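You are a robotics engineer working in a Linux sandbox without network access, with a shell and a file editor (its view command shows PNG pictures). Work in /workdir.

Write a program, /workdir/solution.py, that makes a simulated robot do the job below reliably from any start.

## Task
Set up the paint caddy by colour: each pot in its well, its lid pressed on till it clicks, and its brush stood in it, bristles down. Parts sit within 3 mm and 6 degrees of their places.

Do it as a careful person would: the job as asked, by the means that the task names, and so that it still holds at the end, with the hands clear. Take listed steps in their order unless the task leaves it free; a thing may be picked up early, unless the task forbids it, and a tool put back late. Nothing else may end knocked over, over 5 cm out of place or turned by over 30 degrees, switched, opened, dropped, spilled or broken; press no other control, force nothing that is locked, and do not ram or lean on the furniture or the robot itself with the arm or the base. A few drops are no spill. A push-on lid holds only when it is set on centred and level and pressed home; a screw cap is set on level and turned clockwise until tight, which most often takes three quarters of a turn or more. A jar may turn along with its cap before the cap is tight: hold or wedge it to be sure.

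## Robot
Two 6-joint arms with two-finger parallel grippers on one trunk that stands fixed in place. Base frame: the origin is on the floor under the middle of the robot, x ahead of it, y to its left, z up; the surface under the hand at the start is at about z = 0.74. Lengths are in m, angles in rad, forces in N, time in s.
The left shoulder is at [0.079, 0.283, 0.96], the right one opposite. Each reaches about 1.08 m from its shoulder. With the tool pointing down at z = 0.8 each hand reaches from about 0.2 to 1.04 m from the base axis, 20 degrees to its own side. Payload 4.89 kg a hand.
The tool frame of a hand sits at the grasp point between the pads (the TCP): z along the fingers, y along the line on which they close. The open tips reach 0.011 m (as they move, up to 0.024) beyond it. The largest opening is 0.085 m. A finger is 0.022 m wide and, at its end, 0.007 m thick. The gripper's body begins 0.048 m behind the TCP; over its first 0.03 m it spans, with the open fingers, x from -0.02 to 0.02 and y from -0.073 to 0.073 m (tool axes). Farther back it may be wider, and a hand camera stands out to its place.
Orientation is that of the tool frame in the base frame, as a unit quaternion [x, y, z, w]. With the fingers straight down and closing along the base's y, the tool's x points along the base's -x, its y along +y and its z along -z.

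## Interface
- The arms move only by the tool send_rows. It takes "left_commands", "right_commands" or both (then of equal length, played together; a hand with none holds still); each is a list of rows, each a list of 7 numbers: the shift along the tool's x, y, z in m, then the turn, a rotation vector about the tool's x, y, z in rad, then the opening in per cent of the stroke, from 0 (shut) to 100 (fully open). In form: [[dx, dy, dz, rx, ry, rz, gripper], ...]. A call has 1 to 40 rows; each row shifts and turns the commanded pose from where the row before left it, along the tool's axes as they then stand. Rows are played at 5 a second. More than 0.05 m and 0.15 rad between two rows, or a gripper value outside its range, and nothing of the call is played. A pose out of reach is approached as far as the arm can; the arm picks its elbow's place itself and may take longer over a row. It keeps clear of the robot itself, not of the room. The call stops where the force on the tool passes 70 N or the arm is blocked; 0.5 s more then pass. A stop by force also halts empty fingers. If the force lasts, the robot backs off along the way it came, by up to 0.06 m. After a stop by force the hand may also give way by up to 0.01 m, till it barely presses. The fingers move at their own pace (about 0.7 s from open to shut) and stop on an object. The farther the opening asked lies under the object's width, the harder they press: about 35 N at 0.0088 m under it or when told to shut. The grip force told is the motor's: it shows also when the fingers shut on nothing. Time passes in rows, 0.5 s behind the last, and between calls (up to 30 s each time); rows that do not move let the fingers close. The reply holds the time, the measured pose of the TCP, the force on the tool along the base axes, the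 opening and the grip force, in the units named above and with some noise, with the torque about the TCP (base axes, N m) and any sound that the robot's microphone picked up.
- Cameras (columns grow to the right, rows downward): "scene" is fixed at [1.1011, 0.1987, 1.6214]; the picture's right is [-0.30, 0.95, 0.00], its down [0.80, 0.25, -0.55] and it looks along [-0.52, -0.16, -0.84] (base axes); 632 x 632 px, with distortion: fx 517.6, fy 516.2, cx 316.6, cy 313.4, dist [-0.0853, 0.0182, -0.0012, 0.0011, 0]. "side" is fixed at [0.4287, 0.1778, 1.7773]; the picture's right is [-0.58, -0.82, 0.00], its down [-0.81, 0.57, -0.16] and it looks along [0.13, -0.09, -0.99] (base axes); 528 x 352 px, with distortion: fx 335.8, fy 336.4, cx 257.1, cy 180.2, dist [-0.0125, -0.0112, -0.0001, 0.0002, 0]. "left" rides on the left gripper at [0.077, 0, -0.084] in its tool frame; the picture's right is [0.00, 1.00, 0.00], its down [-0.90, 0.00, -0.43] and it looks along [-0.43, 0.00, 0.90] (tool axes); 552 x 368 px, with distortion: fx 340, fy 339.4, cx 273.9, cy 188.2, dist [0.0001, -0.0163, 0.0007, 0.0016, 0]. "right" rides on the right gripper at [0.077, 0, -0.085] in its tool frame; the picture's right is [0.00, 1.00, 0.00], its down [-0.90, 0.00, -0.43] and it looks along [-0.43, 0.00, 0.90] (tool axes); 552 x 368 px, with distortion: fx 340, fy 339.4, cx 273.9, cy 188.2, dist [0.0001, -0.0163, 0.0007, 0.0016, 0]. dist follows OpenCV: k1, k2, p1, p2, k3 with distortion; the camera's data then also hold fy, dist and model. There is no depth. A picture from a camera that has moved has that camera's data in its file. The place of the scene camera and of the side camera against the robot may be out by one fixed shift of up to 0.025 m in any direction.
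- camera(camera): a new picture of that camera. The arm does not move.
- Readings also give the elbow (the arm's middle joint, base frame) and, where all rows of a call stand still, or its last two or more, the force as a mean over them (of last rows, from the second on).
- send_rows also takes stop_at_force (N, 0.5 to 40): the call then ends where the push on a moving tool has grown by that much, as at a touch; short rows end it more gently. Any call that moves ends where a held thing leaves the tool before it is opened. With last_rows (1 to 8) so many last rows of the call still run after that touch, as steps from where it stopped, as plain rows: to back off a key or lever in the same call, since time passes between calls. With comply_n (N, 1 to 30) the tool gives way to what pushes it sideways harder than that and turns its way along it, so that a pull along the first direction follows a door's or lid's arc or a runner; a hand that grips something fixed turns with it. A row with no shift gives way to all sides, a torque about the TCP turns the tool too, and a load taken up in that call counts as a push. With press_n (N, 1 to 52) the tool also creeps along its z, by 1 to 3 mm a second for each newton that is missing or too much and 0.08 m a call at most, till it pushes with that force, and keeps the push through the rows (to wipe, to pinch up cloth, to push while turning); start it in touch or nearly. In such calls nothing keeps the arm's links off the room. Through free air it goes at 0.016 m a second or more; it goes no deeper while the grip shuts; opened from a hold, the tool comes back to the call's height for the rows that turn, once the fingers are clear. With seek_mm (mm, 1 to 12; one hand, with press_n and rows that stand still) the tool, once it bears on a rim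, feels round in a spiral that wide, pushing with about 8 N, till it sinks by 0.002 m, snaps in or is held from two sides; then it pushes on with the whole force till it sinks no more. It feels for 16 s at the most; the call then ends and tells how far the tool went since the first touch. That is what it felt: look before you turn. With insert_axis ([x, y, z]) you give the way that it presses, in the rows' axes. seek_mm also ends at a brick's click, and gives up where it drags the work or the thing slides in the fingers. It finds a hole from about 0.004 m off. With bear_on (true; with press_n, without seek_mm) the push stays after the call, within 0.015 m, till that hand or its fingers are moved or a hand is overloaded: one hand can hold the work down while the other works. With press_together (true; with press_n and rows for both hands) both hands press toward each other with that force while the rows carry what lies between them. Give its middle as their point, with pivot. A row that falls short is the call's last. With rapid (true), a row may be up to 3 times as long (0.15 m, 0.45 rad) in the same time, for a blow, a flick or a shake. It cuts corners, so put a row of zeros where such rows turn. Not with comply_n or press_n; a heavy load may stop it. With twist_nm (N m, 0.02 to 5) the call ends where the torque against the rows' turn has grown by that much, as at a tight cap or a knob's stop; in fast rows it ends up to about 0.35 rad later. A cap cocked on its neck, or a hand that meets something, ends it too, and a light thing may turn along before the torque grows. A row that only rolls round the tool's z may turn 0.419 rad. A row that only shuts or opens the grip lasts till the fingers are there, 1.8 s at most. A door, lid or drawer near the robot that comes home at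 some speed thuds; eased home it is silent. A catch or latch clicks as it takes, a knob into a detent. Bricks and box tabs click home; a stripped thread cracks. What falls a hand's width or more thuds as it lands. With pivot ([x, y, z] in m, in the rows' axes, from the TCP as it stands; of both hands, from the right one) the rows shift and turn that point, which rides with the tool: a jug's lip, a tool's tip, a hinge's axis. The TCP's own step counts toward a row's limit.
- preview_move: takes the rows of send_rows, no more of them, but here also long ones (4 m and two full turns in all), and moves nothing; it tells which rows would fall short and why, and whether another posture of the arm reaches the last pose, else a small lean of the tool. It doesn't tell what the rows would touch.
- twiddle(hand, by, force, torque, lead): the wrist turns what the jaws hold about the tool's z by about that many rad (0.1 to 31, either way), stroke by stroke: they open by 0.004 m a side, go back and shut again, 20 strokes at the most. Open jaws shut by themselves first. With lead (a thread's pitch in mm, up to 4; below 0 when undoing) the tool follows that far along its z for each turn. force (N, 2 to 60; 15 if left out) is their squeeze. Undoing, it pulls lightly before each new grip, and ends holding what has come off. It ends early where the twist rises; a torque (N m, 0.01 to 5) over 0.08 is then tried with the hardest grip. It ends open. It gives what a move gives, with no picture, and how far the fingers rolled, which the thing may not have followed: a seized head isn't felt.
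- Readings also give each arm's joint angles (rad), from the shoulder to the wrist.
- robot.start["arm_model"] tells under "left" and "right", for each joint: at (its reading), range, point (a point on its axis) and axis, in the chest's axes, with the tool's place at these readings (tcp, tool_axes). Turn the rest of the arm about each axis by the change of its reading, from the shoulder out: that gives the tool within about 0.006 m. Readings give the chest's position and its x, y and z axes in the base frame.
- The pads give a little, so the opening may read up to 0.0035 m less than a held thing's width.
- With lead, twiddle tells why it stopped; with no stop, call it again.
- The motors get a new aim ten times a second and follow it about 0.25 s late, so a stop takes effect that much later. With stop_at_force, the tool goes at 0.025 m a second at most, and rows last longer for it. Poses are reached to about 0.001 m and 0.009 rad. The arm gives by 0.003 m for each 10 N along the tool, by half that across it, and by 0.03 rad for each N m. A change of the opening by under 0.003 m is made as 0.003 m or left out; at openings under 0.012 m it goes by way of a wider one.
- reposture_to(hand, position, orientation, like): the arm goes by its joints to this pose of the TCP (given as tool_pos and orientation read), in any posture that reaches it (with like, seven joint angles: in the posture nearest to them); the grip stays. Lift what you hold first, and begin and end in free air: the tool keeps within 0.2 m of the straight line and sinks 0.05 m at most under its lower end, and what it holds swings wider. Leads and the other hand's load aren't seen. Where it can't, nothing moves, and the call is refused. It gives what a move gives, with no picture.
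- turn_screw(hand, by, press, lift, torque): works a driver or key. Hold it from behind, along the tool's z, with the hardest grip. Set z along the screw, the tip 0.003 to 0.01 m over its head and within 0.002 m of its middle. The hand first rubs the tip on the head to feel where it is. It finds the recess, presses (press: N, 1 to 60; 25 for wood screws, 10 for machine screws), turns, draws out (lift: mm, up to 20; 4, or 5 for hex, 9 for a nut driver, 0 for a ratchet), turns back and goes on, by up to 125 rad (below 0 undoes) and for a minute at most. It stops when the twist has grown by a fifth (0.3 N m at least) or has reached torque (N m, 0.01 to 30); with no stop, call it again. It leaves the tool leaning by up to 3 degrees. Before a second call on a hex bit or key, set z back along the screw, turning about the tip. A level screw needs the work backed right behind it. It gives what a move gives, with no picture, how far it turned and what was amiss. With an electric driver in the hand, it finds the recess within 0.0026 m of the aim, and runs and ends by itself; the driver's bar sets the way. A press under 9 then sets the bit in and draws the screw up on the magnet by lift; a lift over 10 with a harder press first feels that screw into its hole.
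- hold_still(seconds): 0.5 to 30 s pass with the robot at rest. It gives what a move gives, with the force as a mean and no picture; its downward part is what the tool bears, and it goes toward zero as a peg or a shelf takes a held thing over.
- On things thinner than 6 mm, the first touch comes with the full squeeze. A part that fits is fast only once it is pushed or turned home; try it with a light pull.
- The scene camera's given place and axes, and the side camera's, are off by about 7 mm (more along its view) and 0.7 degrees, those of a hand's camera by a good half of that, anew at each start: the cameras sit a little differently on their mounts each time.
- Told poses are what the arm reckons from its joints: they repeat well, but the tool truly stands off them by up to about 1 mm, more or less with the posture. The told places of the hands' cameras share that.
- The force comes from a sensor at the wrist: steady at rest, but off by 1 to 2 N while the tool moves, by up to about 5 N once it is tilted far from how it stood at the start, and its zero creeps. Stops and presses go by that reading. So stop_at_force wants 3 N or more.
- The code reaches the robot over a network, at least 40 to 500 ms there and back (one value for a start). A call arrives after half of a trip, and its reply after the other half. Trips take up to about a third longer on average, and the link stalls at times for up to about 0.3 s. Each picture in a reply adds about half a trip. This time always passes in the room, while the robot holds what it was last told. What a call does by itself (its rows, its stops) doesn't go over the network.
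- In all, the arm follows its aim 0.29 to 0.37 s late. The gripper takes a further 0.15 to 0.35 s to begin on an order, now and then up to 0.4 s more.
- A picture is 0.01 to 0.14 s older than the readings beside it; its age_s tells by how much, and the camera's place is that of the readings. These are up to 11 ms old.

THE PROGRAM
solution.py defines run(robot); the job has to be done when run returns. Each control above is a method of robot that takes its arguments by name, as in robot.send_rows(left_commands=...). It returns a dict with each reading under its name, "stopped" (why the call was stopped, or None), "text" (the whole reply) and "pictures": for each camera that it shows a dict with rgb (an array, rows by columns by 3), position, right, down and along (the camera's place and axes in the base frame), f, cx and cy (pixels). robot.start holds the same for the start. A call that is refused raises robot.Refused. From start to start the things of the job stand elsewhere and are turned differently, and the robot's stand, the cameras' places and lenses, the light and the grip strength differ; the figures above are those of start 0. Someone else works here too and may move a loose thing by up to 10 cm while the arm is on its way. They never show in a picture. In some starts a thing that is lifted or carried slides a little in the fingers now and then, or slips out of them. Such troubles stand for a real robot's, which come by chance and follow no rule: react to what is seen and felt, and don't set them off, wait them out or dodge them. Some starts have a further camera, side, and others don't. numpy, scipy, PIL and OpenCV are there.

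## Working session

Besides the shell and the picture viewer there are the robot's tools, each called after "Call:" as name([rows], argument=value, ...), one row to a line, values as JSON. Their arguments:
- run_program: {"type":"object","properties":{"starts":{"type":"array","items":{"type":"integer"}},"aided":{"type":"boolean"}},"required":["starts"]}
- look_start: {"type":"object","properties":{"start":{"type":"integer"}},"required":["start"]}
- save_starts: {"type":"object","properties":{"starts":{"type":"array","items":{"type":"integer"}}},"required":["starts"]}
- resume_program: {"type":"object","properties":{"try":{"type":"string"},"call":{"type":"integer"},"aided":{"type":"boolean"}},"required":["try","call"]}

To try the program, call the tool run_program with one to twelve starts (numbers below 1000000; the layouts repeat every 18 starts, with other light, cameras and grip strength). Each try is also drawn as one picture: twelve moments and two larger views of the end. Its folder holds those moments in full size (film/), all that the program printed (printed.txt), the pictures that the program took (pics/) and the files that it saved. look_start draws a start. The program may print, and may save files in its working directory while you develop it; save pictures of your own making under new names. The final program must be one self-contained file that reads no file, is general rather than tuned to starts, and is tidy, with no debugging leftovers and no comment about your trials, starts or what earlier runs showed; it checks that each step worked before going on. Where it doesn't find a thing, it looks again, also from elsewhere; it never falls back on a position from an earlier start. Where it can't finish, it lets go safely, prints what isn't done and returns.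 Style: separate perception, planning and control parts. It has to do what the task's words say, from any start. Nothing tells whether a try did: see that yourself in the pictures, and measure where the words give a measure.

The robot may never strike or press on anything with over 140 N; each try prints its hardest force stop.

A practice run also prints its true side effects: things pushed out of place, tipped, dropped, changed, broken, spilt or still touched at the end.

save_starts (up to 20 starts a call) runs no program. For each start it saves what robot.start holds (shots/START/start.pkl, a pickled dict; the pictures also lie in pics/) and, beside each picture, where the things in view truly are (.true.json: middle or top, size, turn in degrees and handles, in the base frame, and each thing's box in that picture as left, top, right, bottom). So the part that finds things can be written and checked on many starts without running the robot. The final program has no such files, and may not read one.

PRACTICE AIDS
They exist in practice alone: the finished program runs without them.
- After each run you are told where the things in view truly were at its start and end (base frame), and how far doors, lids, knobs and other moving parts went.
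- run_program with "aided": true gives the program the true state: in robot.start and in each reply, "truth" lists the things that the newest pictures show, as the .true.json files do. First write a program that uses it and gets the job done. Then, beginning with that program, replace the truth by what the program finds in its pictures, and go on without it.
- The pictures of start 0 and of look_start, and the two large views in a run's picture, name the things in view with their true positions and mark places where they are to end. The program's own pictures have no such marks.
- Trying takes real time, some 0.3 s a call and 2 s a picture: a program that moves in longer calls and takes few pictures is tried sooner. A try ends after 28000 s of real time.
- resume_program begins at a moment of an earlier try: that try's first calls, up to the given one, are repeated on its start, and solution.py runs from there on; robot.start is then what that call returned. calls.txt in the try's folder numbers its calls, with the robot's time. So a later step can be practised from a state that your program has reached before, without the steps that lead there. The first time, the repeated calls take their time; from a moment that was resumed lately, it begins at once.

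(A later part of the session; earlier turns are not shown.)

```bash
cd /workdir; cat src/c_plan.py
```

```text
# =============================================================================================
# Planning
# =============================================================================================

ARM_BASE = np.array([0.06, 0.42, 0.96])
ARM_OFFSET, WRIST_LINK, HAND_LENGTH = 0.134, 0.1, 0.242
LONGEST_STRETCH, ROLL_LIMIT = 0.806, 2.92
PAD_HALF_WIDTH, PAD_LENGTH, PAD_INSET, FINGER_THICKNESS = 0.011, 0.035, 0.010, 0.007
FULL_OPENING, FINGER_PLAY = 0.085, 0.017
LEANS = {POT: (0, -0.12, -0.24, -0.36, -0.48), LID: (0, -0.12, -0.24, -0.36, -0.48),
         BRUSH: (0, -0.15, -0.3, -0.45, -0.6, -0.7, -0.8)}
STEEPEST_LEAN = 0.92
STRAY_GRIP_HEIGHTS = {POT: (0.032,), LID: (0.011,),
                      BRUSH: (0.121, 0.105, 0.09, 0.07, 0.045, 0.025, 0.138, 0.008)}

TABLE = Solid(np.array([0.8, 0.0, TABLE_Z - 0.5]), np.eye(3), (1.0, 1.0, 0.5))
SIDE_LIMIT = Solid(np.array([0.6, 1.2, 1.0]), np.eye(3), (1.0, 0.5, 1.0))


class NoWay(Trouble):
    """The arm can't get there without touching something."""


def tool_axes(yaw, lean):
    """Fingers down, tipped toward the direction yaw by -lean about their closing line."""
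    return (turn_by(np.multiply.outer(yaw, UP)) @ np.diag([-1.0, 1.0, -1.0])
            @ turn_by(np.multiply.outer(lean, [0.0, 1.0, 0.0])))


def hand_spheres(width):
    """Centres (tool frame) and radii of spheres that fill the gripper and its camera."""
    tip, half = tip_depth(width), width / 2
    finger = [(x, half + 0.0055, tip - back, 0.006)
              for x in (-0.005, 0.005) for back in (0.005, 0.016, 0.027, 0.038)]
    finger += [(0, half + 0.017, tip - 0.05, 0.015), (0, half + 0.012, -0.065, 0.02),
               (0, 0.05, -0.088, 0.02), (0, 0.015, -0.07, 0.022), (0.08, 0.012, -0.099, 0.024)]
    body = [(-0.04, 0, -0.103, 0.024), (0, 0, -0.115, 0.042), (0, 0, -0.16, 0.042),
            (0.045, 0, -0.115, 0.025), (0, 0, -0.2, 0.045)]
    spheres = np.vstack([finger, np.multiply(finger, (1, -1, 1, 1)), body])
    return spheres[:, :3], spheres[:, 3]


def part_spheres(part):
    shape = part.shape
    if shape is BRUSH:
        heights = np.linspace(0.006, shape.height - 0.006, 9)
        return part.at(heights[:, None]), np.full(9, shape.radius + 0.001)
    return part.middle[None], np.array([np.hypot(shape.radius, 0.4 * shape.height)])


def crowding(clearance):
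    return np.where(clearance > 0.001, 10 * np.exp(-np.maximum(clearance, 0) / 0.006), np.inf)


class Arm:
    """Where an arm can reach, and what it would touch there."""

    def __init__(self, side):
        self.sign = 1 if side == "left" else -1
        self.base = ARM_BASE * (1, self.sign, 1)
        self.rest = Pose(np.array([0.38, 0.42 * self.sign, 1.12]), tool_axes(0.0, 0.0))
        self.other_arm = Solid(np.array([0.2, -0.45 * self.sign, 1.3]), np.eye(3),
                               (0.26, 0.15, 0.2))

    def heading(self, wrist):
        span = level(wrist - self.base)
        return (np.arctan2(span[..., 1], span[..., 0])
                + self.sign * np.arcsin(np.minimum(ARM_OFFSET / norm(span), 1)))

    def posture(self, poses):
        """The arm's heading, its wrist's roll, and the three wrist joints from the hand back."""
        across, along = poses.axes[..., 0], poses.axes[..., 2]
        wrist = poses.position - HAND_LENGTH * along
        heading = self.heading(wrist)
        lateral = np.stack([-np.sin(heading), np.cos(heading), 0 * heading], axis=-1)
        back = unit(np.cross(lateral, along))
        roll = np.arctan2(dot(np.cross(across, back), along), dot(across, back))
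        bend = wrist + WRIST_LINK * back
        return heading, roll, np.stack([wrist, bend, bend + self.sign * ARM_OFFSET * lateral], -2)

    def strain(self, poses):
        """How near these poses are to the arm's limits; infinite beyond them."""
        _, roll, joints = self.posture(poses)
        stretch = norm(joints[..., 2, :] - self.base)
        cost = (np.maximum(stretch - 0.76, 0) / 0.04) ** 2 + 0.15 * np.abs(roll)
        folded = norm(level(joints[..., 2, :] - self.base)) < 0.17
        within = (stretch < LONGEST_STRETCH) & ~folded & (np.abs(roll) < ROLL_LIMIT)
        return np.where(within, cost, np.inf)

    def clearance(self, poses, spheres, solids):
        """The least gap between the solids and the wrist or some spheres fixed to the tool."""
        centres = np.concatenate([poses.to_base(spheres[0]), self.posture(poses)[2]], axis=-2)
        radii = np.r_[spheres[1], 0.062, 0.062, 0.062]
        return np.min([(solid.distance(centres) - radii).min(axis=-1)
                       for solid in solids + [self.other_arm, SIDE_LIMIT]], axis=0)

    def sweep(self, start, end, step):
        """Poses along the straight way from start to end that keeps the wrist within its range."""
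        turn = end.axes @ start.axes.T
        *_, z, w = Rotation.from_matrix(turn).as_quat()
        wanted = sum(self.posture(end)[:2]) - sum(self.posture(start)[:2])
        twist = wanted + wrapped(2 * np.arctan2(z, w) - wanted)
        swing = vector_of(turn_by(-twist * UP) @ turn)
        shift = end.position - start.position
        count = int(max(norm(shift) / step, (abs(twist) + norm(swing)) / 0.14)) + 1
        shares = np.linspace(0, 1, count + 1)[:, None]
        return Pose(start.position + shares * shift,
                    turn_by(shares * twist * UP) @ turn_by(shares * swing) @ start.axes)


def loaded_spheres(pose, width, held):
    """The hand's spheres and those of the part that it holds at this pose."""
    centres, radii = hand_spheres(width)
    if held is None:
        return centres, radii
    more_centres, more_radii = part_spheres(held)
    return np.vstack([centres, pose.to_tool(more_centres)]), np.r_[radii, more_radii]


def plan_route(arm, start, end, width, held, solids):
    """Corners of a way that goes straight up or down, across, and straight down or up.

    What is held goes no higher than it has to, so that it would not fall far.
    """
    spheres = loaded_spheres(start, width, held)
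    ends = np.array([start.position[2], end.position[2]])
    sideways = unit(np.cross(UP, end.position - start.position))
    inward = unit(level(arm.base - (start.position + end.position) / 2))
    detours = [*np.outer((0, -0.05, 0.05, -0.1, 0.1, -0.2, 0.2), sideways), 0.15 * inward]
    heights = np.union1d(np.arange(ends.min(), ends.max() + 0.28, 0.015), ends)
    wanted = ends.min() if held else ends.max()
    options = sorted(product(heights, detours), key=lambda o: abs(o[0] - wanted) + 0.7 * norm(o[1]))
    best, best_gap = None, 0.002
    for z, detour in options:
        first, last = (pose.shifted((z - pose.position[2]) * UP) for pose in (start, end))
        corners = [first, last]
        if detour.any():
            straight = arm.sweep(first, last, 0.01)
            corners.insert(1, straight[len(straight.position) // 2].shifted(detour))
        checked = [start] * int(z < ends[0]) + corners + [end] * int(z < ends[1])
        legs = [arm.sweep(a, b, 0.01) for a, b in zip(checked, checked[1:])]
        if all(np.isfinite(arm.strain(leg[1:])).all() for leg in legs):
            gap = min(arm.clearance(leg, spheres, solids + [TABLE]).min() for leg in legs)
            if gap > best_gap:
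                best, best_gap = corners + [end], gap + 0.002
            if gap > 0.016:
                break
    if best is None:
        raise NoWay("there is no free way for the arm")
    return best


def opening_for(part, axes):
    return span(part, axes) + FINGER_PLAY


def grip_pose(part, axes, height=None):
    """The pose in which a tool with these axes takes a part at a height along it.

    The tips stay clear of what the part rests on, and of what its foot may be stood on.
    """
    tip, half = tip_depth(span(part, axes)), opening_for(part, axes) / 2 + FINGER_THICKNESS
    depth = tip + 0.004 if endwise(part, axes) else tip - PAD_INSET
    pose = Pose(part.at(height or part.shape.grip_height) - depth * axes[:, 2], axes)
    floors = [(part.foot, part.axis)] * int(slant(pose, part) < 1.2) + [(part.lowest * UP, UP)]
    for origin, normal in floors:
        corners = pose.to_base(grid((-PAD_HALF_WIDTH, PAD_HALF_WIDTH), (-half, half), [tip]))
        pose = pose.shifted(max(0.0028 - dot(corners - origin, normal).min(), 0) * normal)
    return pose


def bite(pose, part):
    """The length of a part's side that lies between the pads."""
    x, _, z = pose.to_tool(part.at(np.arange(0, part.shape.height, 0.001)[:, None])).T
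    inset = tip_depth(2 * part.shape.radius) - z
    return 0.001 * np.sum((np.abs(x) < PAD_HALF_WIDTH) & (inset > 0.0005) & (inset < PAD_LENGTH))


def slant(pose, part):
    """How far the tool is from coming straight onto the part's top."""
    return angle_between(-pose.axes[:, 2], part.axis)


def spins(pose, about):
    return pose.turned(turn_by(np.outer(np.arange(48) * np.pi / 24, UP)), about)


def awkwardness(arm, poses, width, solids):
    """How hard it is for the open hand to come down to each of these poses and to leave it."""
    spheres = hand_spheres(width)
    gap = np.min([arm.clearance(poses.shifted(rise * UP), spheres, solids)
                  for rise in (0, 0.012, 0.025, 0.05, 0.08)], axis=0)
    strain = np.maximum(arm.strain(poses), arm.strain(poses.shifted(0.11 * UP)))
    cost = crowding(gap) + strain + 0.5 * np.isinf(arm.strain(poses.shifted(0.17 * UP)))
    return np.where(arm.clearance(poses, spheres, [TABLE]) > 0.002, cost, np.inf)


def best_spin(arm, pose, part, solids):
    """Cost and pose of the least awkward turn of a grip about the vertical through a part."""
    poses = spins(pose, part.middle)
    cost = awkwardness(arm, poses, opening_for(part, pose.axes), solids)
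    return cost.min(), poses[cost.argmin()]


def plan_grip(arm, part, scene):
    """The cost and the pose of the best grip on a part that also brings it to its goal."""
    goal, solids, options = scene.goal(*part.key), scene.solids(part.key), []
    for lean in LEANS[part.shape]:
        axes = tool_axes(0.0, lean)
        take, pose = best_spin(arm, grip_pose(part, axes), part, solids)
        put, _ = best_spin(arm, grip_pose(goal, axes), goal, solids)
        options.append((take + put + 3 * abs(lean) - 0.8 * arm.sign * part.foot[1], pose))
    return min(options, key=lambda option: option[0])


def delivery_pose(pose, held, goal):
    """The nearest pose that brings what the tool holds at pose to the goal."""
    return pose.turned(turn_onto(held.axis, goal.axis), held.foot).shifted(goal.foot - held.foot)


def plan_delivery(arm, pose, held, goal, solids):
    cost, best = best_spin(arm, delivery_pose(pose, held, goal), goal, solids)
    if np.isinf(cost):
        raise Trouble(f"the {held} can't be brought to its place as it is held")
    return best


def stray_grips(arm, part, solids, failed):
    """Costs and poses of the grips on a part in any pose: the best first, failed ones last."""
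    shape, heading = part.shape, np.arctan2(part.axis[1], part.axis[0])
    yaws, leans, banks = grid((heading, heading + np.pi), np.linspace(-0.9, 0.9, 17),
                              np.arange(32) * np.pi / 16).T
    sidewise = turn_by(np.outer(banks, part.axis)) @ tool_axes(yaws, leans)
    sidewise = sidewise[(np.abs(sidewise[:, 2, 1]) < 0.4)
                        & (sidewise[:, 2, 2] < -np.cos(STEEPEST_LEAN))]
    families = [[pose for pose in (grip_pose(part, axes, height) for axes in sidewise)
                 if bite(pose, part) > 0.0075] for height in STRAY_GRIP_HEIGHTS[shape]]
    if shape is not BRUSH and abs(part.axis[2]) < 0.4:
        yaws, leans = grid((heading - np.pi / 2, heading + np.pi / 2), np.linspace(-0.6, 0.6, 7)).T
        ends = turn_onto(unit(level(part.axis)), part.axis) @ tool_axes(yaws, leans)
        families.append([grip_pose(part, axes, shape.height / 2) for axes in ends])
    options = []
    for rank, family in enumerate(families):
        if family:
            poses = Pose(np.array([p.position for p in family]), np.array([p.axes for p in family]))
            width = opening_for(part, family[0].axes)
            own = [arm.clearance(poses.shifted(rise * UP), hand_spheres(width), [part.solid])
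                   for rise in (0, 0.012, 0.025)]
            cost = (awkwardness(arm, poses, width, solids) + rank + 8 * np.abs(poses.axes[:, 2, 1])
                    + angle_between(poses.axes[:, :, 2], -UP))
            for pose in failed:
                cost += 25 * ((norm(poses.position - pose.position) < 0.02)
                              & (norm(vector_of(poses.axes @ pose.axes.T)) < 0.45))
            options += zip(np.where(np.min(own, axis=0) > 0.002, cost, np.inf), family)
    return sorted((option for option in options if np.isfinite(option[0])), key=lambda o: o[0])


def free_spots(arm, solids, front):
    """Costs and places of some spots on the arm's side of the table that have room round them."""
    spots = grid(np.arange(front + 0.06, 0.84, 0.02), arm.sign * np.arange(-0.16, 0.45, 0.02),
                 [TABLE_Z])
    room = np.min([solid.distance(spots + 0.02 * UP) for solid in solids], axis=0)
    handy = np.array([0.62, 0.3 * arm.sign, TABLE_Z])
    cost = 30 * np.maximum(0.14 - room, 0) + 4 * norm(spots - handy)
    cost[room < 0.05] = np.inf
    chosen = []
    while len(chosen) < 3 and np.isfinite(cost.min()):
        chosen.append((cost.min(), spots[cost.argmin()]))
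        cost[norm(spots - chosen[-1][1]) < 0.1] = np.inf
    return chosen


def plan_laying(arm, grip, part, spot, solids):
    """Lay a part on its side at a spot, turned so that it can then be taken from its top end.

    Gives the cost, the tool's pose and the part as it will lie.
    """
    shape, options = part.shape, []
    closing = unit(level(grip.axes[:, 1]))
    for axis in np.outer((1, -1), closing if endwise(part, grip.axes) else np.cross(closing, UP)):
        lying = replace(part, foot=spot + shape.radius * UP - shape.height / 2 * axis, axis=axis)
        put = delivery_pose(grip, part, lying)
        if angle_between(put.axes[:, 2], -UP) > STEEPEST_LEAN or dot(axis, part.axis) < -0.5:
            continue
        heading = np.arctan2(axis[1], axis[0])
        retakes = [grip_pose(lying, tool_axes(heading + turn, lean), STRAY_GRIP_HEIGHTS[shape][0])
                   for turn, lean in ((0, np.pi / 4), (np.pi, -np.pi / 4))]
        retakes = [pose for pose in retakes if hold_shows(lying, pose)]
        putting, *retaking = (
            awkwardness(arm, spins(pose, spot), opening_for(lying, pose.axes), solids)
            for pose in [put] + retakes)
        cost = putting + np.min(retaking, axis=0)
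        put = spins(put, spot)[cost.argmin()]
        options.append((cost.min(), put, part.carried(grip, put)))
    return min(options, key=lambda option: option[0], default=(np.inf, None, None))


def plan_retrieval(arm, part, scene):
    """Plan to take up a stray part: to its goal at once, else to stand it, else to lay it anew.

    Gives the cost, the grip, and the tool's pose and the part's where it is set down on the way.
    """
    goal, solids = scene.goal(*part.key), scene.solids(part.key)
    grips = stray_grips(arm, part, solids, scene.failed_grips)
    spots = free_spots(arm, solids, scene.front)
    options = [(np.inf, None, None, None)]
    from_top = [(take, grip) for take, grip in grips
                if slant(grip, part) < STEEPEST_LEAN and hold_shows(part, grip)]
    for take, grip in from_top[:40]:
        angle = slant(grip, part)
        if dot(grip.position - part.foot, part.axis) > 0.1 if part.shape is BRUSH else angle < 0.3:
            cost, _ = best_spin(arm, delivery_pose(grip, part, goal), goal, solids)
            options.append((take + cost + 3 * angle, grip, None, None))
        elif part.shape is not BRUSH:
            for stay, spot in spots:
                standing = Part(*part.key, spot)
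                cost, put = best_spin(arm, delivery_pose(grip, part, standing), standing, solids)
                options.append((take + cost + stay + 5, grip, put, standing))
    if min(option[0] for option in options) > 20:
        crosswise = [(take, grip) for take, grip in grips
                     if abs(slant(grip, part) - np.pi / 2) < STEEPEST_LEAN]
        for (take, grip), (stay, spot) in product(crosswise[:12], spots):
            cost, put, lying = plan_laying(arm, grip, part, spot, solids)
            options.append((take + cost + stay + 20, grip, put, lying))
    return min(options, key=lambda option: option[0])


def plan_viewpoint(arm, view, pose, rises, points, width, held, solids):
    """A pose a little over pose, and not that of the last view, from which the points are seen.

    held is what the fingers hold, as it would be at pose.
    """
    ahead = unit(level(-pose.axes[:, 0]))
    offsets = grid(np.arange(-0.135, 0.061, 0.015), (0, -0.025, 0.025, -0.05, 0.05), rises)
    poses = pose.shifted(offsets @ [ahead, np.cross(UP, ahead), UP])
    in_sight = view.share_in_sight(poses, points, width, held and held.carried(pose, view.tool))
    gap = arm.clearance(poses, loaded_spheres(pose, width, held), solids + [TABLE])
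    cost = (12 * (1 - np.minimum(in_sight, 0.85 if held else 1.0)) + crowding(gap - 0.004)
            + norm(offsets * (10, 14, 20 if held else 5))
            + 0.3 * arm.strain(poses) + 2 * (norm(poses.position - view.tool.position) < 0.02))
    if np.isinf(cost.min()):
        raise Trouble("there is no room to look from")
    return poses[cost.argmin()]


def points_round(centre, radius, depth=0.0):
    """A level circle round centre, its middle, and a point under it."""
    return np.vstack([centre + radius * circle(12), centre, centre - depth * UP])


def plan_look_round(arm, centre, solids, count):
    """Poses that look at centre from as different sides and distances as the arm can reach."""
    heading = arm.heading(centre)
    roll, lean, tip, distance = grid(np.arange(-1.8, 1.81, 0.3), (-0.25, 0, 0.35), (0, 0.25, 0.5),
                                     (0.11, 0.15, 0.28)).T
    outward = np.array([np.sin(heading), -np.cos(heading), 0])
    axes = turn_by(np.outer(tip, outward)) @ tool_axes(heading + roll, lean)
    poses = Pose(centre - distance[:, None] * axes[:, :, 2], axes)
    steep = unit(poses.position + axes @ CAMERA - centre)[:, 2] > 0.72
    free = arm.clearance(poses, hand_spheres(FULL_OPENING), solids) > 0.035
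    usable = np.flatnonzero(steep & free & np.isfinite(arm.strain(poses.shifted(0.04 * UP))))
    if len(usable) < count:
        raise NoWay("a place can't be looked at from enough sides")
    features = np.c_[axes[:, :, 0], 2.5 * axes[:, :, 2], 10 * distance][usable]
    chosen = [np.argmin(roll[usable] + distance[usable])]
    while len(chosen) < count:
        chosen.append(np.argmax(norm(features[:, None] - features[chosen]).min(axis=1)))
    return [poses[index] for index in sorted(usable[chosen], key=lambda index: roll[index])]


def survey_poses(arm, round_number):
    """Poses high over the arm's half of the table; each round looks from other places."""
    shift = (0.03, 0.04, 0.02) * np.sin(round_number * np.array([2.1, 1.3, 0.7]))
    stations = ((0.58, 0.33, 0.3), (0.68, 0.33, 0.0), (0.72, 0.29, -0.35), (0.72, 0.12, -0.35),
                (0.64, 0.12, 0.12))
    return [Pose(np.array([x, arm.sign * y, 1.15]) + shift, tool_axes(0.0, lean))
            for x, y, lean in stations]


def press_pose(lid, axes, width):
    """The pose near these axes in which both finger tips, or their edges, touch a lid's top."""
    edge = -PAD_HALF_WIDTH * np.sign(axes[2, 0])
    if angle_between(axes[:, 2], -UP) < 0.09:
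        axes, edge = turn_onto(axes[:, 2], -UP) @ axes, 0.0
    return Pose(lid.at(LID.height) - axes @ [edge, 0, tip_depth(width)], axes)
```

```bash
cd /workdir; cat src/d_control.py; cat src/a_model.py
```

```text
# =============================================================================================
# Control
# =============================================================================================

STEPS = ((POT, ("red", "yellow", "blue")), (POT, ("green", "orange")), (LID, COLOURS),
         (BRUSH, COLOURS))
ENTRY_DEPTH = {POT: 0.02, LID: 0.008, BRUSH: 0.066}
PRESS_OPENING, PRESS_FORCE = 0.036, 36
NUDGES = 0.0018 * np.vstack([np.zeros((2, 3)), circle(4)])
ATTEMPTS = 9
MOST_ROWS = 40
CAME_FREE = "left the tool"


class Lost(Trouble):
    """A part is not where it was thought to be."""

    def __init__(self, part, how):
        super().__init__(f"the {part} {how}")
        self.part = part


class Stuck(Trouble):
    """A part is not to be had as things stand."""


class Hand:
    """Moves one arm, works its gripper, takes its pictures and listens for clicks."""

    def __init__(self, robot, side):
        self.robot, self.side, self.arm = robot, side, Arm(side)
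        self.mount = np.zeros(6)
        self.held = None
        self.taken = None   # the tool's pose and the part's when the part was gripped
        self.clicked = False
        self._read(robot.start)
        self.opening = min(self.width, FULL_OPENING)
        self.view = View(robot.start["pictures"][side], self.pose, self.width, self.mount)

    def _read(self, reply):
        pose = Pose(np.array(reply[f"{self.side}_tool_pos"], float),
                    Rotation.from_quat(reply[f"{self.side}_orientation"]).as_matrix())
        if self.held:
            self.held = self.held.carried(self.pose, pose)
        self.pose = pose
        self.width = reply[f"{self.side}_width"]

    def _listen(self, reply):
        heard = [line for line in reply["text"].splitlines() if line.startswith("heard")]
        self.clicked |= any("snap" in line or "click" in line for line in heard)

    def _send(self, steps, **options):
        """Play steps; gives why the call was stopped, or an empty text."""
        rows = [[*map(float, step), 100 * self.opening / FULL_OPENING] for step in steps]
        reply = self.robot.send_rows(**{f"{self.side}_commands": rows}, **options)
        self._read(reply)
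        self._listen(reply)
        stopped = reply["stopped"] or ""
        if self.held and (CAME_FREE in stopped
                          or self.width < 0.55 * span(self.held, self.pose.axes)):
            part, self.held = self.held, None
            raise Lost(part, "has slipped out of the fingers")
        return stopped

    def advance(self, goal, step, **options):
        """Go straight toward goal; gives whether something stopped the move."""
        for _ in range(8):
            path = self.arm.sweep(self.pose, goal, step)
            inverse = np.swapaxes(path.axes[:-1], 1, 2)
            steps = np.c_[(inverse @ np.diff(path.position, axis=0)[..., None])[..., 0],
                          vector_of(inverse @ path.axes[1:])]
            stopped = self._send(steps[:MOST_ROWS], **options)
            if CAME_FREE not in stopped and (stopped or len(steps) <= MOST_ROWS):
                break
        return bool(stopped)

    def move(self, goal, **options):
        """Go straight to goal through free air."""
        for _ in range(2):
            if self.advance(goal, 0.03 if self.held else 0.045, **options):
                raise Trouble(f"the {self.side} hand has met something on its way")
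            if self.is_at(goal, 0.004, 0.03):
                return
        raise NoWay(f"the {self.side} hand does not reach where it is sent")

    def is_at(self, pose, shift, turn):
        return (norm(pose.position - self.pose.position) < shift
                and norm(vector_of(pose.axes @ self.pose.axes.T)) < turn)

    def rise(self, height, direction=UP):
        """Go straight up, as far as the arm reaches."""
        poses = self.pose.shifted(np.outer(np.linspace(0, height, 12), direction))
        self.move(poses[max(np.isfinite(self.arm.strain(poses)).sum(), 2) - 1])

    def back_off(self, height=0.05):
        """Rise, but no farther than till the hand is well over all things on the table."""
        height = min(height, TABLE_Z + 0.26 - self.pose.position[2])
        if height > 0.005:
            self.rise(height)

    def travel(self, goal, solids):
        for corner in plan_route(self.arm, self.pose, goal, self.width, self.held, solids):
            if not self.is_at(corner, 0.002, 0.015):
                self.move(corner)

    def withdraw(self, solids):
        """Go to rest; where no way can be planned, go straight there from high up."""
        try:
            self.travel(self.arm.rest, solids)
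        except NoWay:
            self.back_off(0.2)
            self.move(self.arm.rest)

    def set_opening(self, opening):
        if opening != self.opening:
            self.opening = opening
            self._send(np.zeros((1, 6)))

    def release(self):
        part, self.held = self.held, None
        self.set_opening(opening_for(part, self.pose.axes))

    def look(self):
        reply = self.robot.camera(camera=self.side)
        self._listen(reply)
        self.view = View(reply["pictures"][self.side], self.pose, self.width, self.mount,
                         self.view.white)
        return self.view

    def look_at_held(self):
        """Take a picture and measure how the part sits in the fingers."""
        view = self.look()
        held = find_held(view, self.held)
        if held is None:
            raise Trouble(f"the {self.held} can't be made out in the fingers")
        self.held = held
        view.hide(held)
        return view


class Job:
    """Sets up the caddy, one part after the other."""

    def __init__(self, robot):
        self.hands = [Hand(robot, side) for side in ("left", "right")]
        self.mishaps = (Trouble, robot.Refused)
        self.scene = Scene()
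        self.active = None
        self.surveys = 0

    # ---- looking round ----

    def begin(self):
        """Lift both hands to their rests, then find everything."""
        for hand in self.hands:
            hand.set_opening(FULL_OPENING)
            hand.move(hand.pose.shifted(max(1.12 - hand.pose.position[2], 0.005) * UP))
        for hand in self.hands:
            hand.move(hand.arm.rest)
        for _ in range(3):
            self.scene.note_layout(self.survey())
            if len(self.scene.wells) == len(COLOURS) and len(self.scene.loose) == len(ALL_KEYS):
                break
        if len(self.scene.wells) < len(COLOURS):
            raise Trouble("the caddy was not found")

    def use(self, hand):
        """Make room for a hand by sending the other one to its rest."""
        if self.active not in (None, hand):
            self.active.withdraw(self.scene.solids())
        self.active = hand

    def look_from(self, hand, poses, solids):
        """Pictures from those of the poses to which there is a way."""
        self.use(hand)
        views = []
        for pose in poses:
            with suppress(NoWay):
                hand.travel(pose, solids)
                hand.set_opening(FULL_OPENING)
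                views.append(hand.look())
        if len(views) < 3:
            raise NoWay("there is no way to look from enough sides")
        return views

    def survey(self):
        """Pictures of the whole table from high up, each time from other places."""
        self.surveys += 1
        return [view for hand in sorted(self.hands, key=lambda hand: hand is not self.active)
                for view in self.look_from(hand, survey_poses(hand.arm, self.surveys - 1),
                                           self.scene.solids())]

    def look_round(self, place, count=4):
        """Pictures of a place from several sides."""
        hand = min(self.hands, key=lambda hand: norm(place - hand.arm.base)
                   + 0.08 * (hand is not self.active))
        solids = self.scene.solids()
        unseen = Solid(place, np.eye(3), (0.06, 0.04), cylinder=True)
        poses = plan_look_round(hand.arm, place, solids + [unseen], count)
        return self.look_from(hand, poses, solids)

    def calibrate(self, hand):
        """Find how the hand's camera really sits on its mount, from the caddy's rings."""
        scene = self.scene
        for _ in range(3):
            poses = plan_look_round(hand.arm, scene.caddy.centre + 0.013 * UP, scene.solids(), 6)
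            views = self.look_from(hand, poses, scene.solids())
            scene.note_caddy(views[-1])
            mount, wells, confirmed = calibrate(views, scene.wells)
            if confirmed.min() > 0.7:
                hand.mount, scene.wells = mount, wells
                return
        print(f"The {hand.side} camera could not be calibrated.")

    def search_at(self, key, place):
        """Look for a part round a place, and round where the pictures then hint at it."""
        scene = self.scene
        with suppress(NoWay):
            for _ in range(3):
                place = level(place) + min(place[2], TABLE_Z + 0.04) * UP
                views = self.look_round(place)
                scene.note_loose(views, list(scene.loose))
                part = scene.find_exactly(views, key, place)
                if part:
                    scene.note(part)
                    return True
                hints = scene.find_roughly(views, key)
                if not hints or norm(level(hints[0] - place)) < 0.04:
                    break
                place = hints[0]
        return False

    def search(self, key):
        """Find a part in whatever pose: round where it was last, and then all over the table."""
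        scene = self.scene
        if key in scene.missing and self.search_at(key, scene.missing[key].middle):
            return
        views = self.survey()
        scene.note_loose(views, list(scene.loose), anywhere=True)
        places = scene.find_roughly(views, key) + [scene.goal(*key).middle]
        if not any(self.search_at(key, place) for place in places):
            raise Stuck(f"the {key[1]} {key[0].name} was not found")

    # ---- taking a part ----

    def choose_hand(self, part, plan):
        """The hand for which a planner finds the cheaper way, and that way."""
        options = [(hand, *plan(hand.arm, part, self.scene)) for hand in self.hands]
        hand, cost, *way = min(options, key=lambda o: o[1] + 0.3 * (o[0] is not self.active))
        if np.isinf(cost):
            self.scene.lose(part)
            raise Stuck(f"the {part} can't be gripped where it was seen")
        self.use(hand)
        return hand, *way

    def hover(self, key):
        """Bring a hand over a loose part till a picture confirms the plan; gives hand and grip."""
        scene, shape = self.scene, key[0]
        for _ in range(4):
            before, part = dict(scene.loose), scene.loose[key]
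            hand, grip = self.choose_hand(part, plan_grip)
            opening = opening_for(part, grip.axes)
            points = points_round(part.at(shape.height), shape.radius + 0.012, shape.height / 2)
            viewpoint = plan_viewpoint(hand.arm, hand.view, grip, (0.09, 0.11, 0.14), points,
                                       opening, None, scene.solids())
            hand.travel(viewpoint, scene.solids())
            hand.set_opening(opening)
            if key not in scene.note_loose([hand.look()], list(scene.loose)):
                raise Lost(part, "is not where it was")
            if all(norm(scene.loose[k].foot - before[k].foot) < 0.012 for k in before):
                return hand, grip_pose(scene.loose[key], grip.axes)
        raise Trouble(f"the {scene.loose[key]} does not stay put")

    def grasp(self, hand, part, grip):
        """Come down round a part, see that it is still there, close on it and lift it."""
        shape, width = part.shape, span(part, grip.axes)
        over = part_corners(part)[:, 2].max() + 0.03 - (grip.position[2] - tip_depth(hand.width))
        hand.travel(grip.shifted(over * UP), self.scene.solids())
        hand.set_opening(width + FINGER_PLAY)
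        for height in (0.006, 0.0):
            if hand.advance(grip.shifted(height * UP), 0.045, stop_at_force=5):
                raise Lost(part, "or something else is in the fingers' way")
        seen = find_resting(hand.look(), part)
        if seen is None:
            raise Lost(part, "is no longer between the fingers")
        hand.set_opening(0.0)
        if not -0.004 < width - hand.width < 0.004 + 2 * (shape.radius - shape.profile[0][0]):
            hand.set_opening(width + FINGER_PLAY)
            raise Lost(part, "is not in the closed fingers")
        hand.held = centred(seen, hand.pose)
        hand.taken = hand.pose, hand.held
        self.scene.forget(part.key)
        hand.rise(0.06 if shape is BRUSH else 0.03, part.axis if part.tilt < 0.3 else UP)

    def retrieve(self, key):
        """Take up a stray part; set it down more handily if it can't go to its place at once."""
        part = self.scene.astray[key]
        hand, grip, put, resting = self.choose_hand(part, plan_retrieval)
        try:
            self.grasp(hand, part, grip)
        except Trouble:
            self.scene.failed_grips.append(grip)
            raise
        if resting:
            self.set_down(hand, put, resting)

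    def set_down(self, hand, put, resting):
        """Lower the held part till it rests on something, let go and draw back."""
        depth = 0.06 if resting.shape is BRUSH else 0.025
        hand.travel(put.shifted(depth * UP), self.scene.solids())
        hand.held = find_held(hand.look(), hand.held) or hand.held
        put = delivery_pose(hand.pose, hand.held, resting)
        if not hand.advance(put.shifted(0.008 * UP), 0.004, stop_at_force=4):
            hand.advance(put.shifted(-0.004 * UP), 0.001, stop_at_force=4)
        if hand.pose.position[2] > put.position[2] + 0.02:
            hand.rise(0.03)
            raise Trouble(f"something is in the way of setting the {resting} down")
        self.scene.lose(hand.held)
        hand.release()
        hand.rise(0.07)

    def put_back(self, hand):
        pose, part = hand.taken
        if part.tilt < 0.1:
            pose = plan_delivery(hand.arm, hand.pose, hand.held, part, self.scene.solids())
        self.set_down(hand, pose, part)

    # ---- putting it in its place ----

    def aim(self, hand):
        """Measure the held part and its place in one picture; gives the goal of the part."""
        scene, (shape, colour), view = self.scene, hand.held.key, hand.view
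        for _ in range(4):
            goal, solids = scene.goal(shape, colour), scene.solids()
            entry = replace(goal, foot=goal.at(ENTRY_DEPTH[shape]))
            pose = plan_delivery(hand.arm, hand.pose, hand.held, goal, solids)
            pose = pose.shifted(entry.foot - goal.foot)
            points = points_round(entry.foot, RING_RADIUS + 0.004 * (shape is POT))
            viewpoint = plan_viewpoint(hand.arm, view, pose, (0.03, 0.045, 0.06, 0.09), points,
< truncated lines 342-369 >
... if goal.shape is BRUSH else 0.0006):
                break
        return seated

    def insert(self, hand):
        """Lower a pot or a brush till it stands; where it catches, look again and try anew."""
        for nudge in NUDGES:
            goal = self.aim(hand)
            seated = self.line_up(hand, replace(goal, foot=goal.foot + nudge))
            caught = goal.shape is BRUSH and hand.advance(seated.shifted(0.01 * UP), 0.0025,
                                                          stop_at_force=6)
            if not (caught or hand.advance(seated.shifted(-0.011 * UP), 0.0012, stop_at_force=6)):
                raise Trouble(f"the {goal} meets no floor in its place")
            if hand.held.foot[2] - goal.foot[2] < 0.008:
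                hand.release()
                return goal
            hand.rise(0.02)
        raise Trouble(f"the {hand.held} does not go into its place")

    def set_lid(self, hand, goal):
        """Set a lid on its pot, and let go of it if it sits level."""
        seated = self.line_up(hand, goal)
        hand.advance(seated.shifted(-0.005 * UP), 0.001, stop_at_force=10)
        if not hand.clicked:
            hand.look_at_held()
            if hand.held.tilt > 0.07 or hand.held.middle[2] - goal.middle[2] > 0.004:
                raise Trouble(f"the {goal} sits cocked on its pot")
        hand.release()

    def press_lid(self, hand, goal):
        """Press a lid home with both finger tips."""
        touch = press_pose(goal, hand.pose.axes, PRESS_OPENING)
        for _ in range(2):
            hand.rise(touch.position[2] + 0.015 - hand.pose.position[2])
            hand.set_opening(PRESS_OPENING)
            hand.move(touch.shifted(0.008 * UP), stop_at_force=5)
            hand.advance(touch.shifted(-0.022 * UP), 0.001, stop_at_force=PRESS_FORCE)
            if hand.clicked:
                return
        raise Lost(goal, "did not click")

    def click_on(self, hand):
        goal = self.aim(hand)
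        hand.clicked = False
        try:
            self.set_lid(hand, goal)
            self.press_lid(hand, goal)
        finally:
            if hand.clicked:
                self.scene.note_click(goal)
        return goal

    def confirm(self, hand, goal):
        """Draw back and check in a picture that the part stands in its place."""
        scene, shape = self.scene, goal.shape
        start = hand.pose
        scene.placed.add(goal.key)
        hand.rise(0.04)
        points = points_round(goal.at(shape.height), shape.radius + 0.012, shape.height / 2)
        for aside in (0.08, -0.08) if shape is BRUSH else (0.0, 0.04):
            viewpoint = plan_viewpoint(hand.arm, hand.view, start.shifted(aside * start.axes[:, 1]),
                                       (0.05, 0.07, 0.1), points, hand.width, None, scene.solids())
            hand.travel(viewpoint, scene.solids())
            if scene.find_in_place([hand.look()], goal):
                return
        self.check(self.look_round(goal.at(0.04)), goal)

    def check(self, views, goal):
        part = self.scene.find_in_place(views, goal)
        if part is None or not part.sits_at(goal):
            raise Lost(goal, "does not stand right in its place")

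    # ---- the whole job ----

    def bring(self, key):
        """Take a part toward its place, from whatever state it is in."""
        scene = self.scene
        sought = not (self.active.held or scene.knows(key))
        if sought:
            self.search(key)
        if key in scene.astray:
            self.retrieve(key)
        elif key in scene.loose:
            if sought:
                hand, grip = self.choose_hand(scene.loose[key], plan_grip)
            else:
                hand, grip = self.hover(key)
            self.grasp(hand, scene.loose[key], grip)
        hand = self.active
        if hand.held:
            self.confirm(hand, self.click_on(hand) if key[0] is LID else self.insert(hand))

    def attempt(self, step, *arguments):
        """Run a step; gives the mishap that ended it, or None."""
        try:
            step(*arguments)
            return None
        except self.mishaps as mishap:
            print(f"Setback: {mishap}.")
            if isinstance(mishap, Lost):
                self.scene.lose(mishap.part)
            return mishap

    def install(self, key):
        """Keep at a part till it is in place, or till it seems better to leave it for later."""
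        mishaps = []
        for _ in range(ATTEMPTS):
            if key in self.scene.placed or sum(isinstance(m, Stuck) for m in mishaps) == 2:
                break
            mishaps.append(self.attempt(self.bring, key))
            if mishaps[-1]:
                self.attempt(self.active.back_off)
                if self.active.held and len(mishaps) % 2 == 0:
                    self.attempt(self.put_back, self.active)
        self.let_go()

    def let_go(self):
        """Put back what is still held, or failing that lower it onto whatever is under it."""
        hand = self.active
        if hand and hand.held and self.attempt(self.put_back, hand) and hand.held:
            height = hand.held.lowest - TABLE_Z
            hand.advance(hand.pose.shifted(-height * UP), 0.004, stop_at_force=4)
            self.scene.lose(hand.held)
            hand.release()
            hand.rise(0.07)

    def inspect(self):
        """Look at the finished caddy from several sides, and strike off what is not in place."""
        scene = self.scene
        views = self.look_round(scene.caddy.centre + 0.05 * UP, 5)
        for colour in COLOURS:
            shape = scene.top_shape(colour)
            if shape:
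                self.attempt(self.check, views, scene.goal(shape, colour))

    def do(self):
        self.begin()
        for hand in self.hands[::-1]:
            self.attempt(self.calibrate, hand)
        for _ in range(4):
            for shape, colours in STEPS:
                for colour in sorted(colours, key=lambda colour: -self.scene.wells[colour][0]):
                    if self.scene.top_shape(colour) is (None, *STACK)[STACK.index(shape)]:
                        self.install((shape, colour))
            if not self.attempt(self.inspect) and len(self.scene.placed) == len(ALL_KEYS):
                return

    def finish(self):
        self.attempt(self.let_go)
        self.attempt(self.use, None)
        missing = [f"{colour} {shape.name}" for shape, colour in ALL_KEYS
                   if (shape, colour) not in self.scene.placed]
        print("Not done: " + ", ".join(missing) + "." if missing else "The caddy is set up.")


def run(robot):
    job = Job(robot)
    job.attempt(job.do)
    job.finish()
"""Set up the paint caddy by colour: pots into their wells, lids clicked on, brushes stood in.

The file has four parts: the model of the things, perception, planning and control.
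Lengths are in metres, angles in radians, forces in newtons; all places are in the base frame.
"""

from contextlib import suppress
from copy import copy
from dataclasses import dataclass, field, replace
from itertools import product

import cv2
import numpy as np
from scipy.spatial.transform import Rotation

# =============================================================================================
# Model
# =============================================================================================

UP = np.array([0.0, 0.0, 1.0])
TABLE_Z = 0.74
COLOURS = ("red", "yellow", "blue", "orange", "green")

CADDY_HALF_SIZE = (0.135, 0.080)
CADDY_HEIGHT = 0.026
RING_RADIUS = 0.034
RACK_HALF_SIZE = (0.112, 0.021)
RACK_HEIGHT = 0.046
RACK_FLOOR = 0.006
HOLE_HEIGHT = 0.057  # how far up a brush passes through its lid
CAMERA, CAMERA_AXIS = np.array([0.077, 0.0, -0.085]), np.array([-0.431, 0.0, 0.902])
CAMERA_HALF_ANGLE = 0.48


class Trouble(Exception):
    """A step did not go as planned."""


@dataclass(frozen=True, eq=False)
class Shape:
    """A round part. Heights count from its foot along its axis."""

    name: str
    height: float
    radius: float
    profile: tuple      # (radius, height) corners of its coloured outside, from the foot up
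    mouths: tuple       # (radius, height, normal of the face round it) of each dark opening
    grip_height: float  # where the pads take it
    seat: float         # height of its foot over the table once it is in place


POT = Shape("pot", 0.055, 0.025, ((0.0235, 0.0), (0.025, 0.0015), (0.025, 0.055)),
            ((0.023, 0.055, (0.0, 1.0)),), 0.043, 0.006)
LID = Shape("lid", 0.022, 0.0285, ((0.0285, 0.0), (0.0284, 0.0198), (0.0262, 0.022)),
            ((0.007, 0.013, (-0.64, 0.77)), (0.007, 0.0005, (0.0, -1.0)),
             (0.0257, 0.0, (0.0, -1.0))), 0.0145, 0.053)
BRUSH = Shape("brush", 0.142, 0.0085,
              ((0.0058, 0.047), (0.0057, 0.076), (0.0083, 0.1), (0.0083, 0.135), (0.0049, 0.142)),
              (), 0.121, 0.009)
STACK = (POT, LID, BRUSH)
ALL_KEYS = [(shape, colour) for shape in STACK for colour in COLOURS]
RING = Shape("ring", 0.0, RING_RADIUS, (), (), 0.0, CADDY_HEIGHT)


@dataclass(frozen=True, eq=False)
class Pose:
    """Place and axes (as columns) of a tool, or arrays of them."""

    position: np.ndarray
    axes: np.ndarray

    def __getitem__(self, index):
        return Pose(self.position[index], self.axes[index])

    def shifted(self, by):
        position = self.position + by
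        return Pose(position, np.broadcast_to(self.axes, position.shape + (3,)))

    def turned(self, turn, about):
        return Pose(about + turn @ (self.position - about), turn @ self.axes)

    def to_base(self, points):
        return self.position[..., None, :] + points @ np.swapaxes(self.axes, -1, -2)

    def to_tool(self, points):
        return (points - self.position[..., None, :]) @ self.axes


@dataclass(frozen=True, eq=False)
class Solid:
    """A box, or a cylinder along its third axis."""

    centre: np.ndarray
    axes: np.ndarray
    half_size: tuple
    cylinder: bool = False

    def distance(self, points):
        local = np.abs((points - self.centre) @ self.axes)
        if self.cylinder:
            local = np.stack([norm(local[..., :2]), local[..., 2]], axis=-1)
        beyond = local - self.half_size
        return norm(np.maximum(beyond, 0)) + np.minimum(beyond.max(axis=-1), 0)


@dataclass(frozen=True, eq=False)
class Part:
    """A pot, lid or brush somewhere."""

    shape: Shape
    colour: str
    foot: np.ndarray
    axis: np.ndarray = field(default_factory=UP.copy)

    def __str__(self):
        return f"{self.colour} {self.shape.name}"

    @property
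    def key(self):
        return self.shape, self.colour

    @property
    def middle(self):
        return self.at(self.shape.height / 2)

    @property
    def tilt(self):
        return angle_between(self.axis, UP)

    @property
    def lowest(self):
        ends = min(self.foot[2], self.at(self.shape.height)[2])
        return max(ends - self.shape.radius * np.sin(self.tilt), TABLE_Z)

    @property
    def solid(self):
        return Solid(self.middle, turn_onto(UP, self.axis),
                     (self.shape.radius, self.shape.height / 2), cylinder=True)

    def at(self, height):
        return self.foot + height * self.axis

    def matches(self, other, shift, turn):
        return (norm(self.middle - other.middle) < shift
                and angle_between(self.axis, other.axis) < turn)

    def sits_at(self, goal):
        """Whether the part stands at its goal: a slight lean is doubted if the top is off, too."""
        miss = self.at(self.shape.height) - goal.at(self.shape.height)
        leeway = 0.008 if self.tilt < 0.035 else 0.0043
        return norm(level(miss)) < leeway and abs(miss[2]) < 0.004 and self.tilt < 0.1

    def carried(self, start, end):
        """Where the part gets to when a tool that holds it goes from start to end."""
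        turn = end.axes @ start.axes.T
        return replace(self, foot=end.position + turn @ (self.foot - start.position),
                       axis=turn @ self.axis)


def endwise(part, axes):
    """Whether a tool with these axes closes on a part's ends rather than on its sides."""
    return abs(dot(part.axis, axes[:, 1])) > 0.7


def span(part, axes):
    """A part's width between the pads of a tool with these axes."""
    return part.shape.height if endwise(part, axes) else 2 * part.shape.radius


def hold_shows(part, tool):
    """Whether the camera on a tool can tell how a part is held.

    A brush has to show both ends of its handle, and must not point at the camera.
    """
    ends = part.at(np.array([[BRUSH.profile[0][1]], [BRUSH.height]]))
    sights = unit(tool.to_tool(ends) - CAMERA)
    return part.shape is not BRUSH or (angle_between(sights, CAMERA_AXIS).max() < CAMERA_HALF_ANGLE
                                       and angle_between(-sights[0], part.axis @ tool.axes) > 0.25)


def centred(part, tool):
    """A part as it sits once the pads have closed on it."""
    closing = tool.axes[:, 1]
    along = dot(part.axis, closing) * closing
    axis = unit(along if endwise(part, tool.axes) else part.axis - along)
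    middle = part.middle - dot(part.middle - tool.position, closing) * closing
    return replace(part, foot=middle - part.shape.height / 2 * axis, axis=axis)


def dot(a, b):
    return np.sum(a * b, axis=-1)


def norm(v):
    return np.linalg.norm(v, axis=-1)


def unit(v):
    return v / (norm(v)[..., None] + 1e-12)


def level(v):
    return v * [1.0, 1.0, 0.0]


def angle_between(a, b):
    return np.arccos(np.clip(dot(a, b), -1.0, 1.0))


def wrapped(angle):
    return (angle + np.pi) % (2 * np.pi) - np.pi


def turn_by(vector):
    return Rotation.from_rotvec(vector).as_matrix()


def vector_of(turn):
    return Rotation.from_matrix(turn).as_rotvec()


def turn_onto(a, b):
    """The least turn that takes direction a to direction b."""
    about = np.cross(a, b)
    if norm(about) < 1e-9:
        about = np.cross(a, [1.0, 0.0, 0.0])
    return turn_by(unit(about) * angle_between(a, b))


def circle(count):
    """Unit vectors evenly round the vertical."""
    angles = np.arange(count) * 2 * np.pi / count
    return np.stack([np.cos(angles), np.sin(angles), np.zeros(count)], axis=-1)


def grid(*ranges):
    return np.stack(np.meshgrid(*ranges, indexing="ij"), axis=-1).reshape(-1, len(ranges))


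def block_round(points, half_size, height):
    """A box on the table, centred on some points and lying along them."""
    spread = level(points - points.mean(axis=0))
    along = np.linalg.svd(spread)[2][0]
    axes = np.column_stack([along, np.cross(UP, along), UP])
    local = points @ axes
    centre = level(axes @ (local.min(axis=0) + local.max(axis=0)) / 2)
    return Solid(centre + (TABLE_Z + height / 2) * UP, axes, (*half_size, height / 2))


def tip_depth(width):
    """How far the finger tips reach beyond the TCP at an opening."""
    link = 0.057
    sine = 0.652 - (0.085 - width) / (2 * link)
    return 0.011 + link * (np.sqrt(1 - sine ** 2) - np.sqrt(1 - 0.652 ** 2))
```

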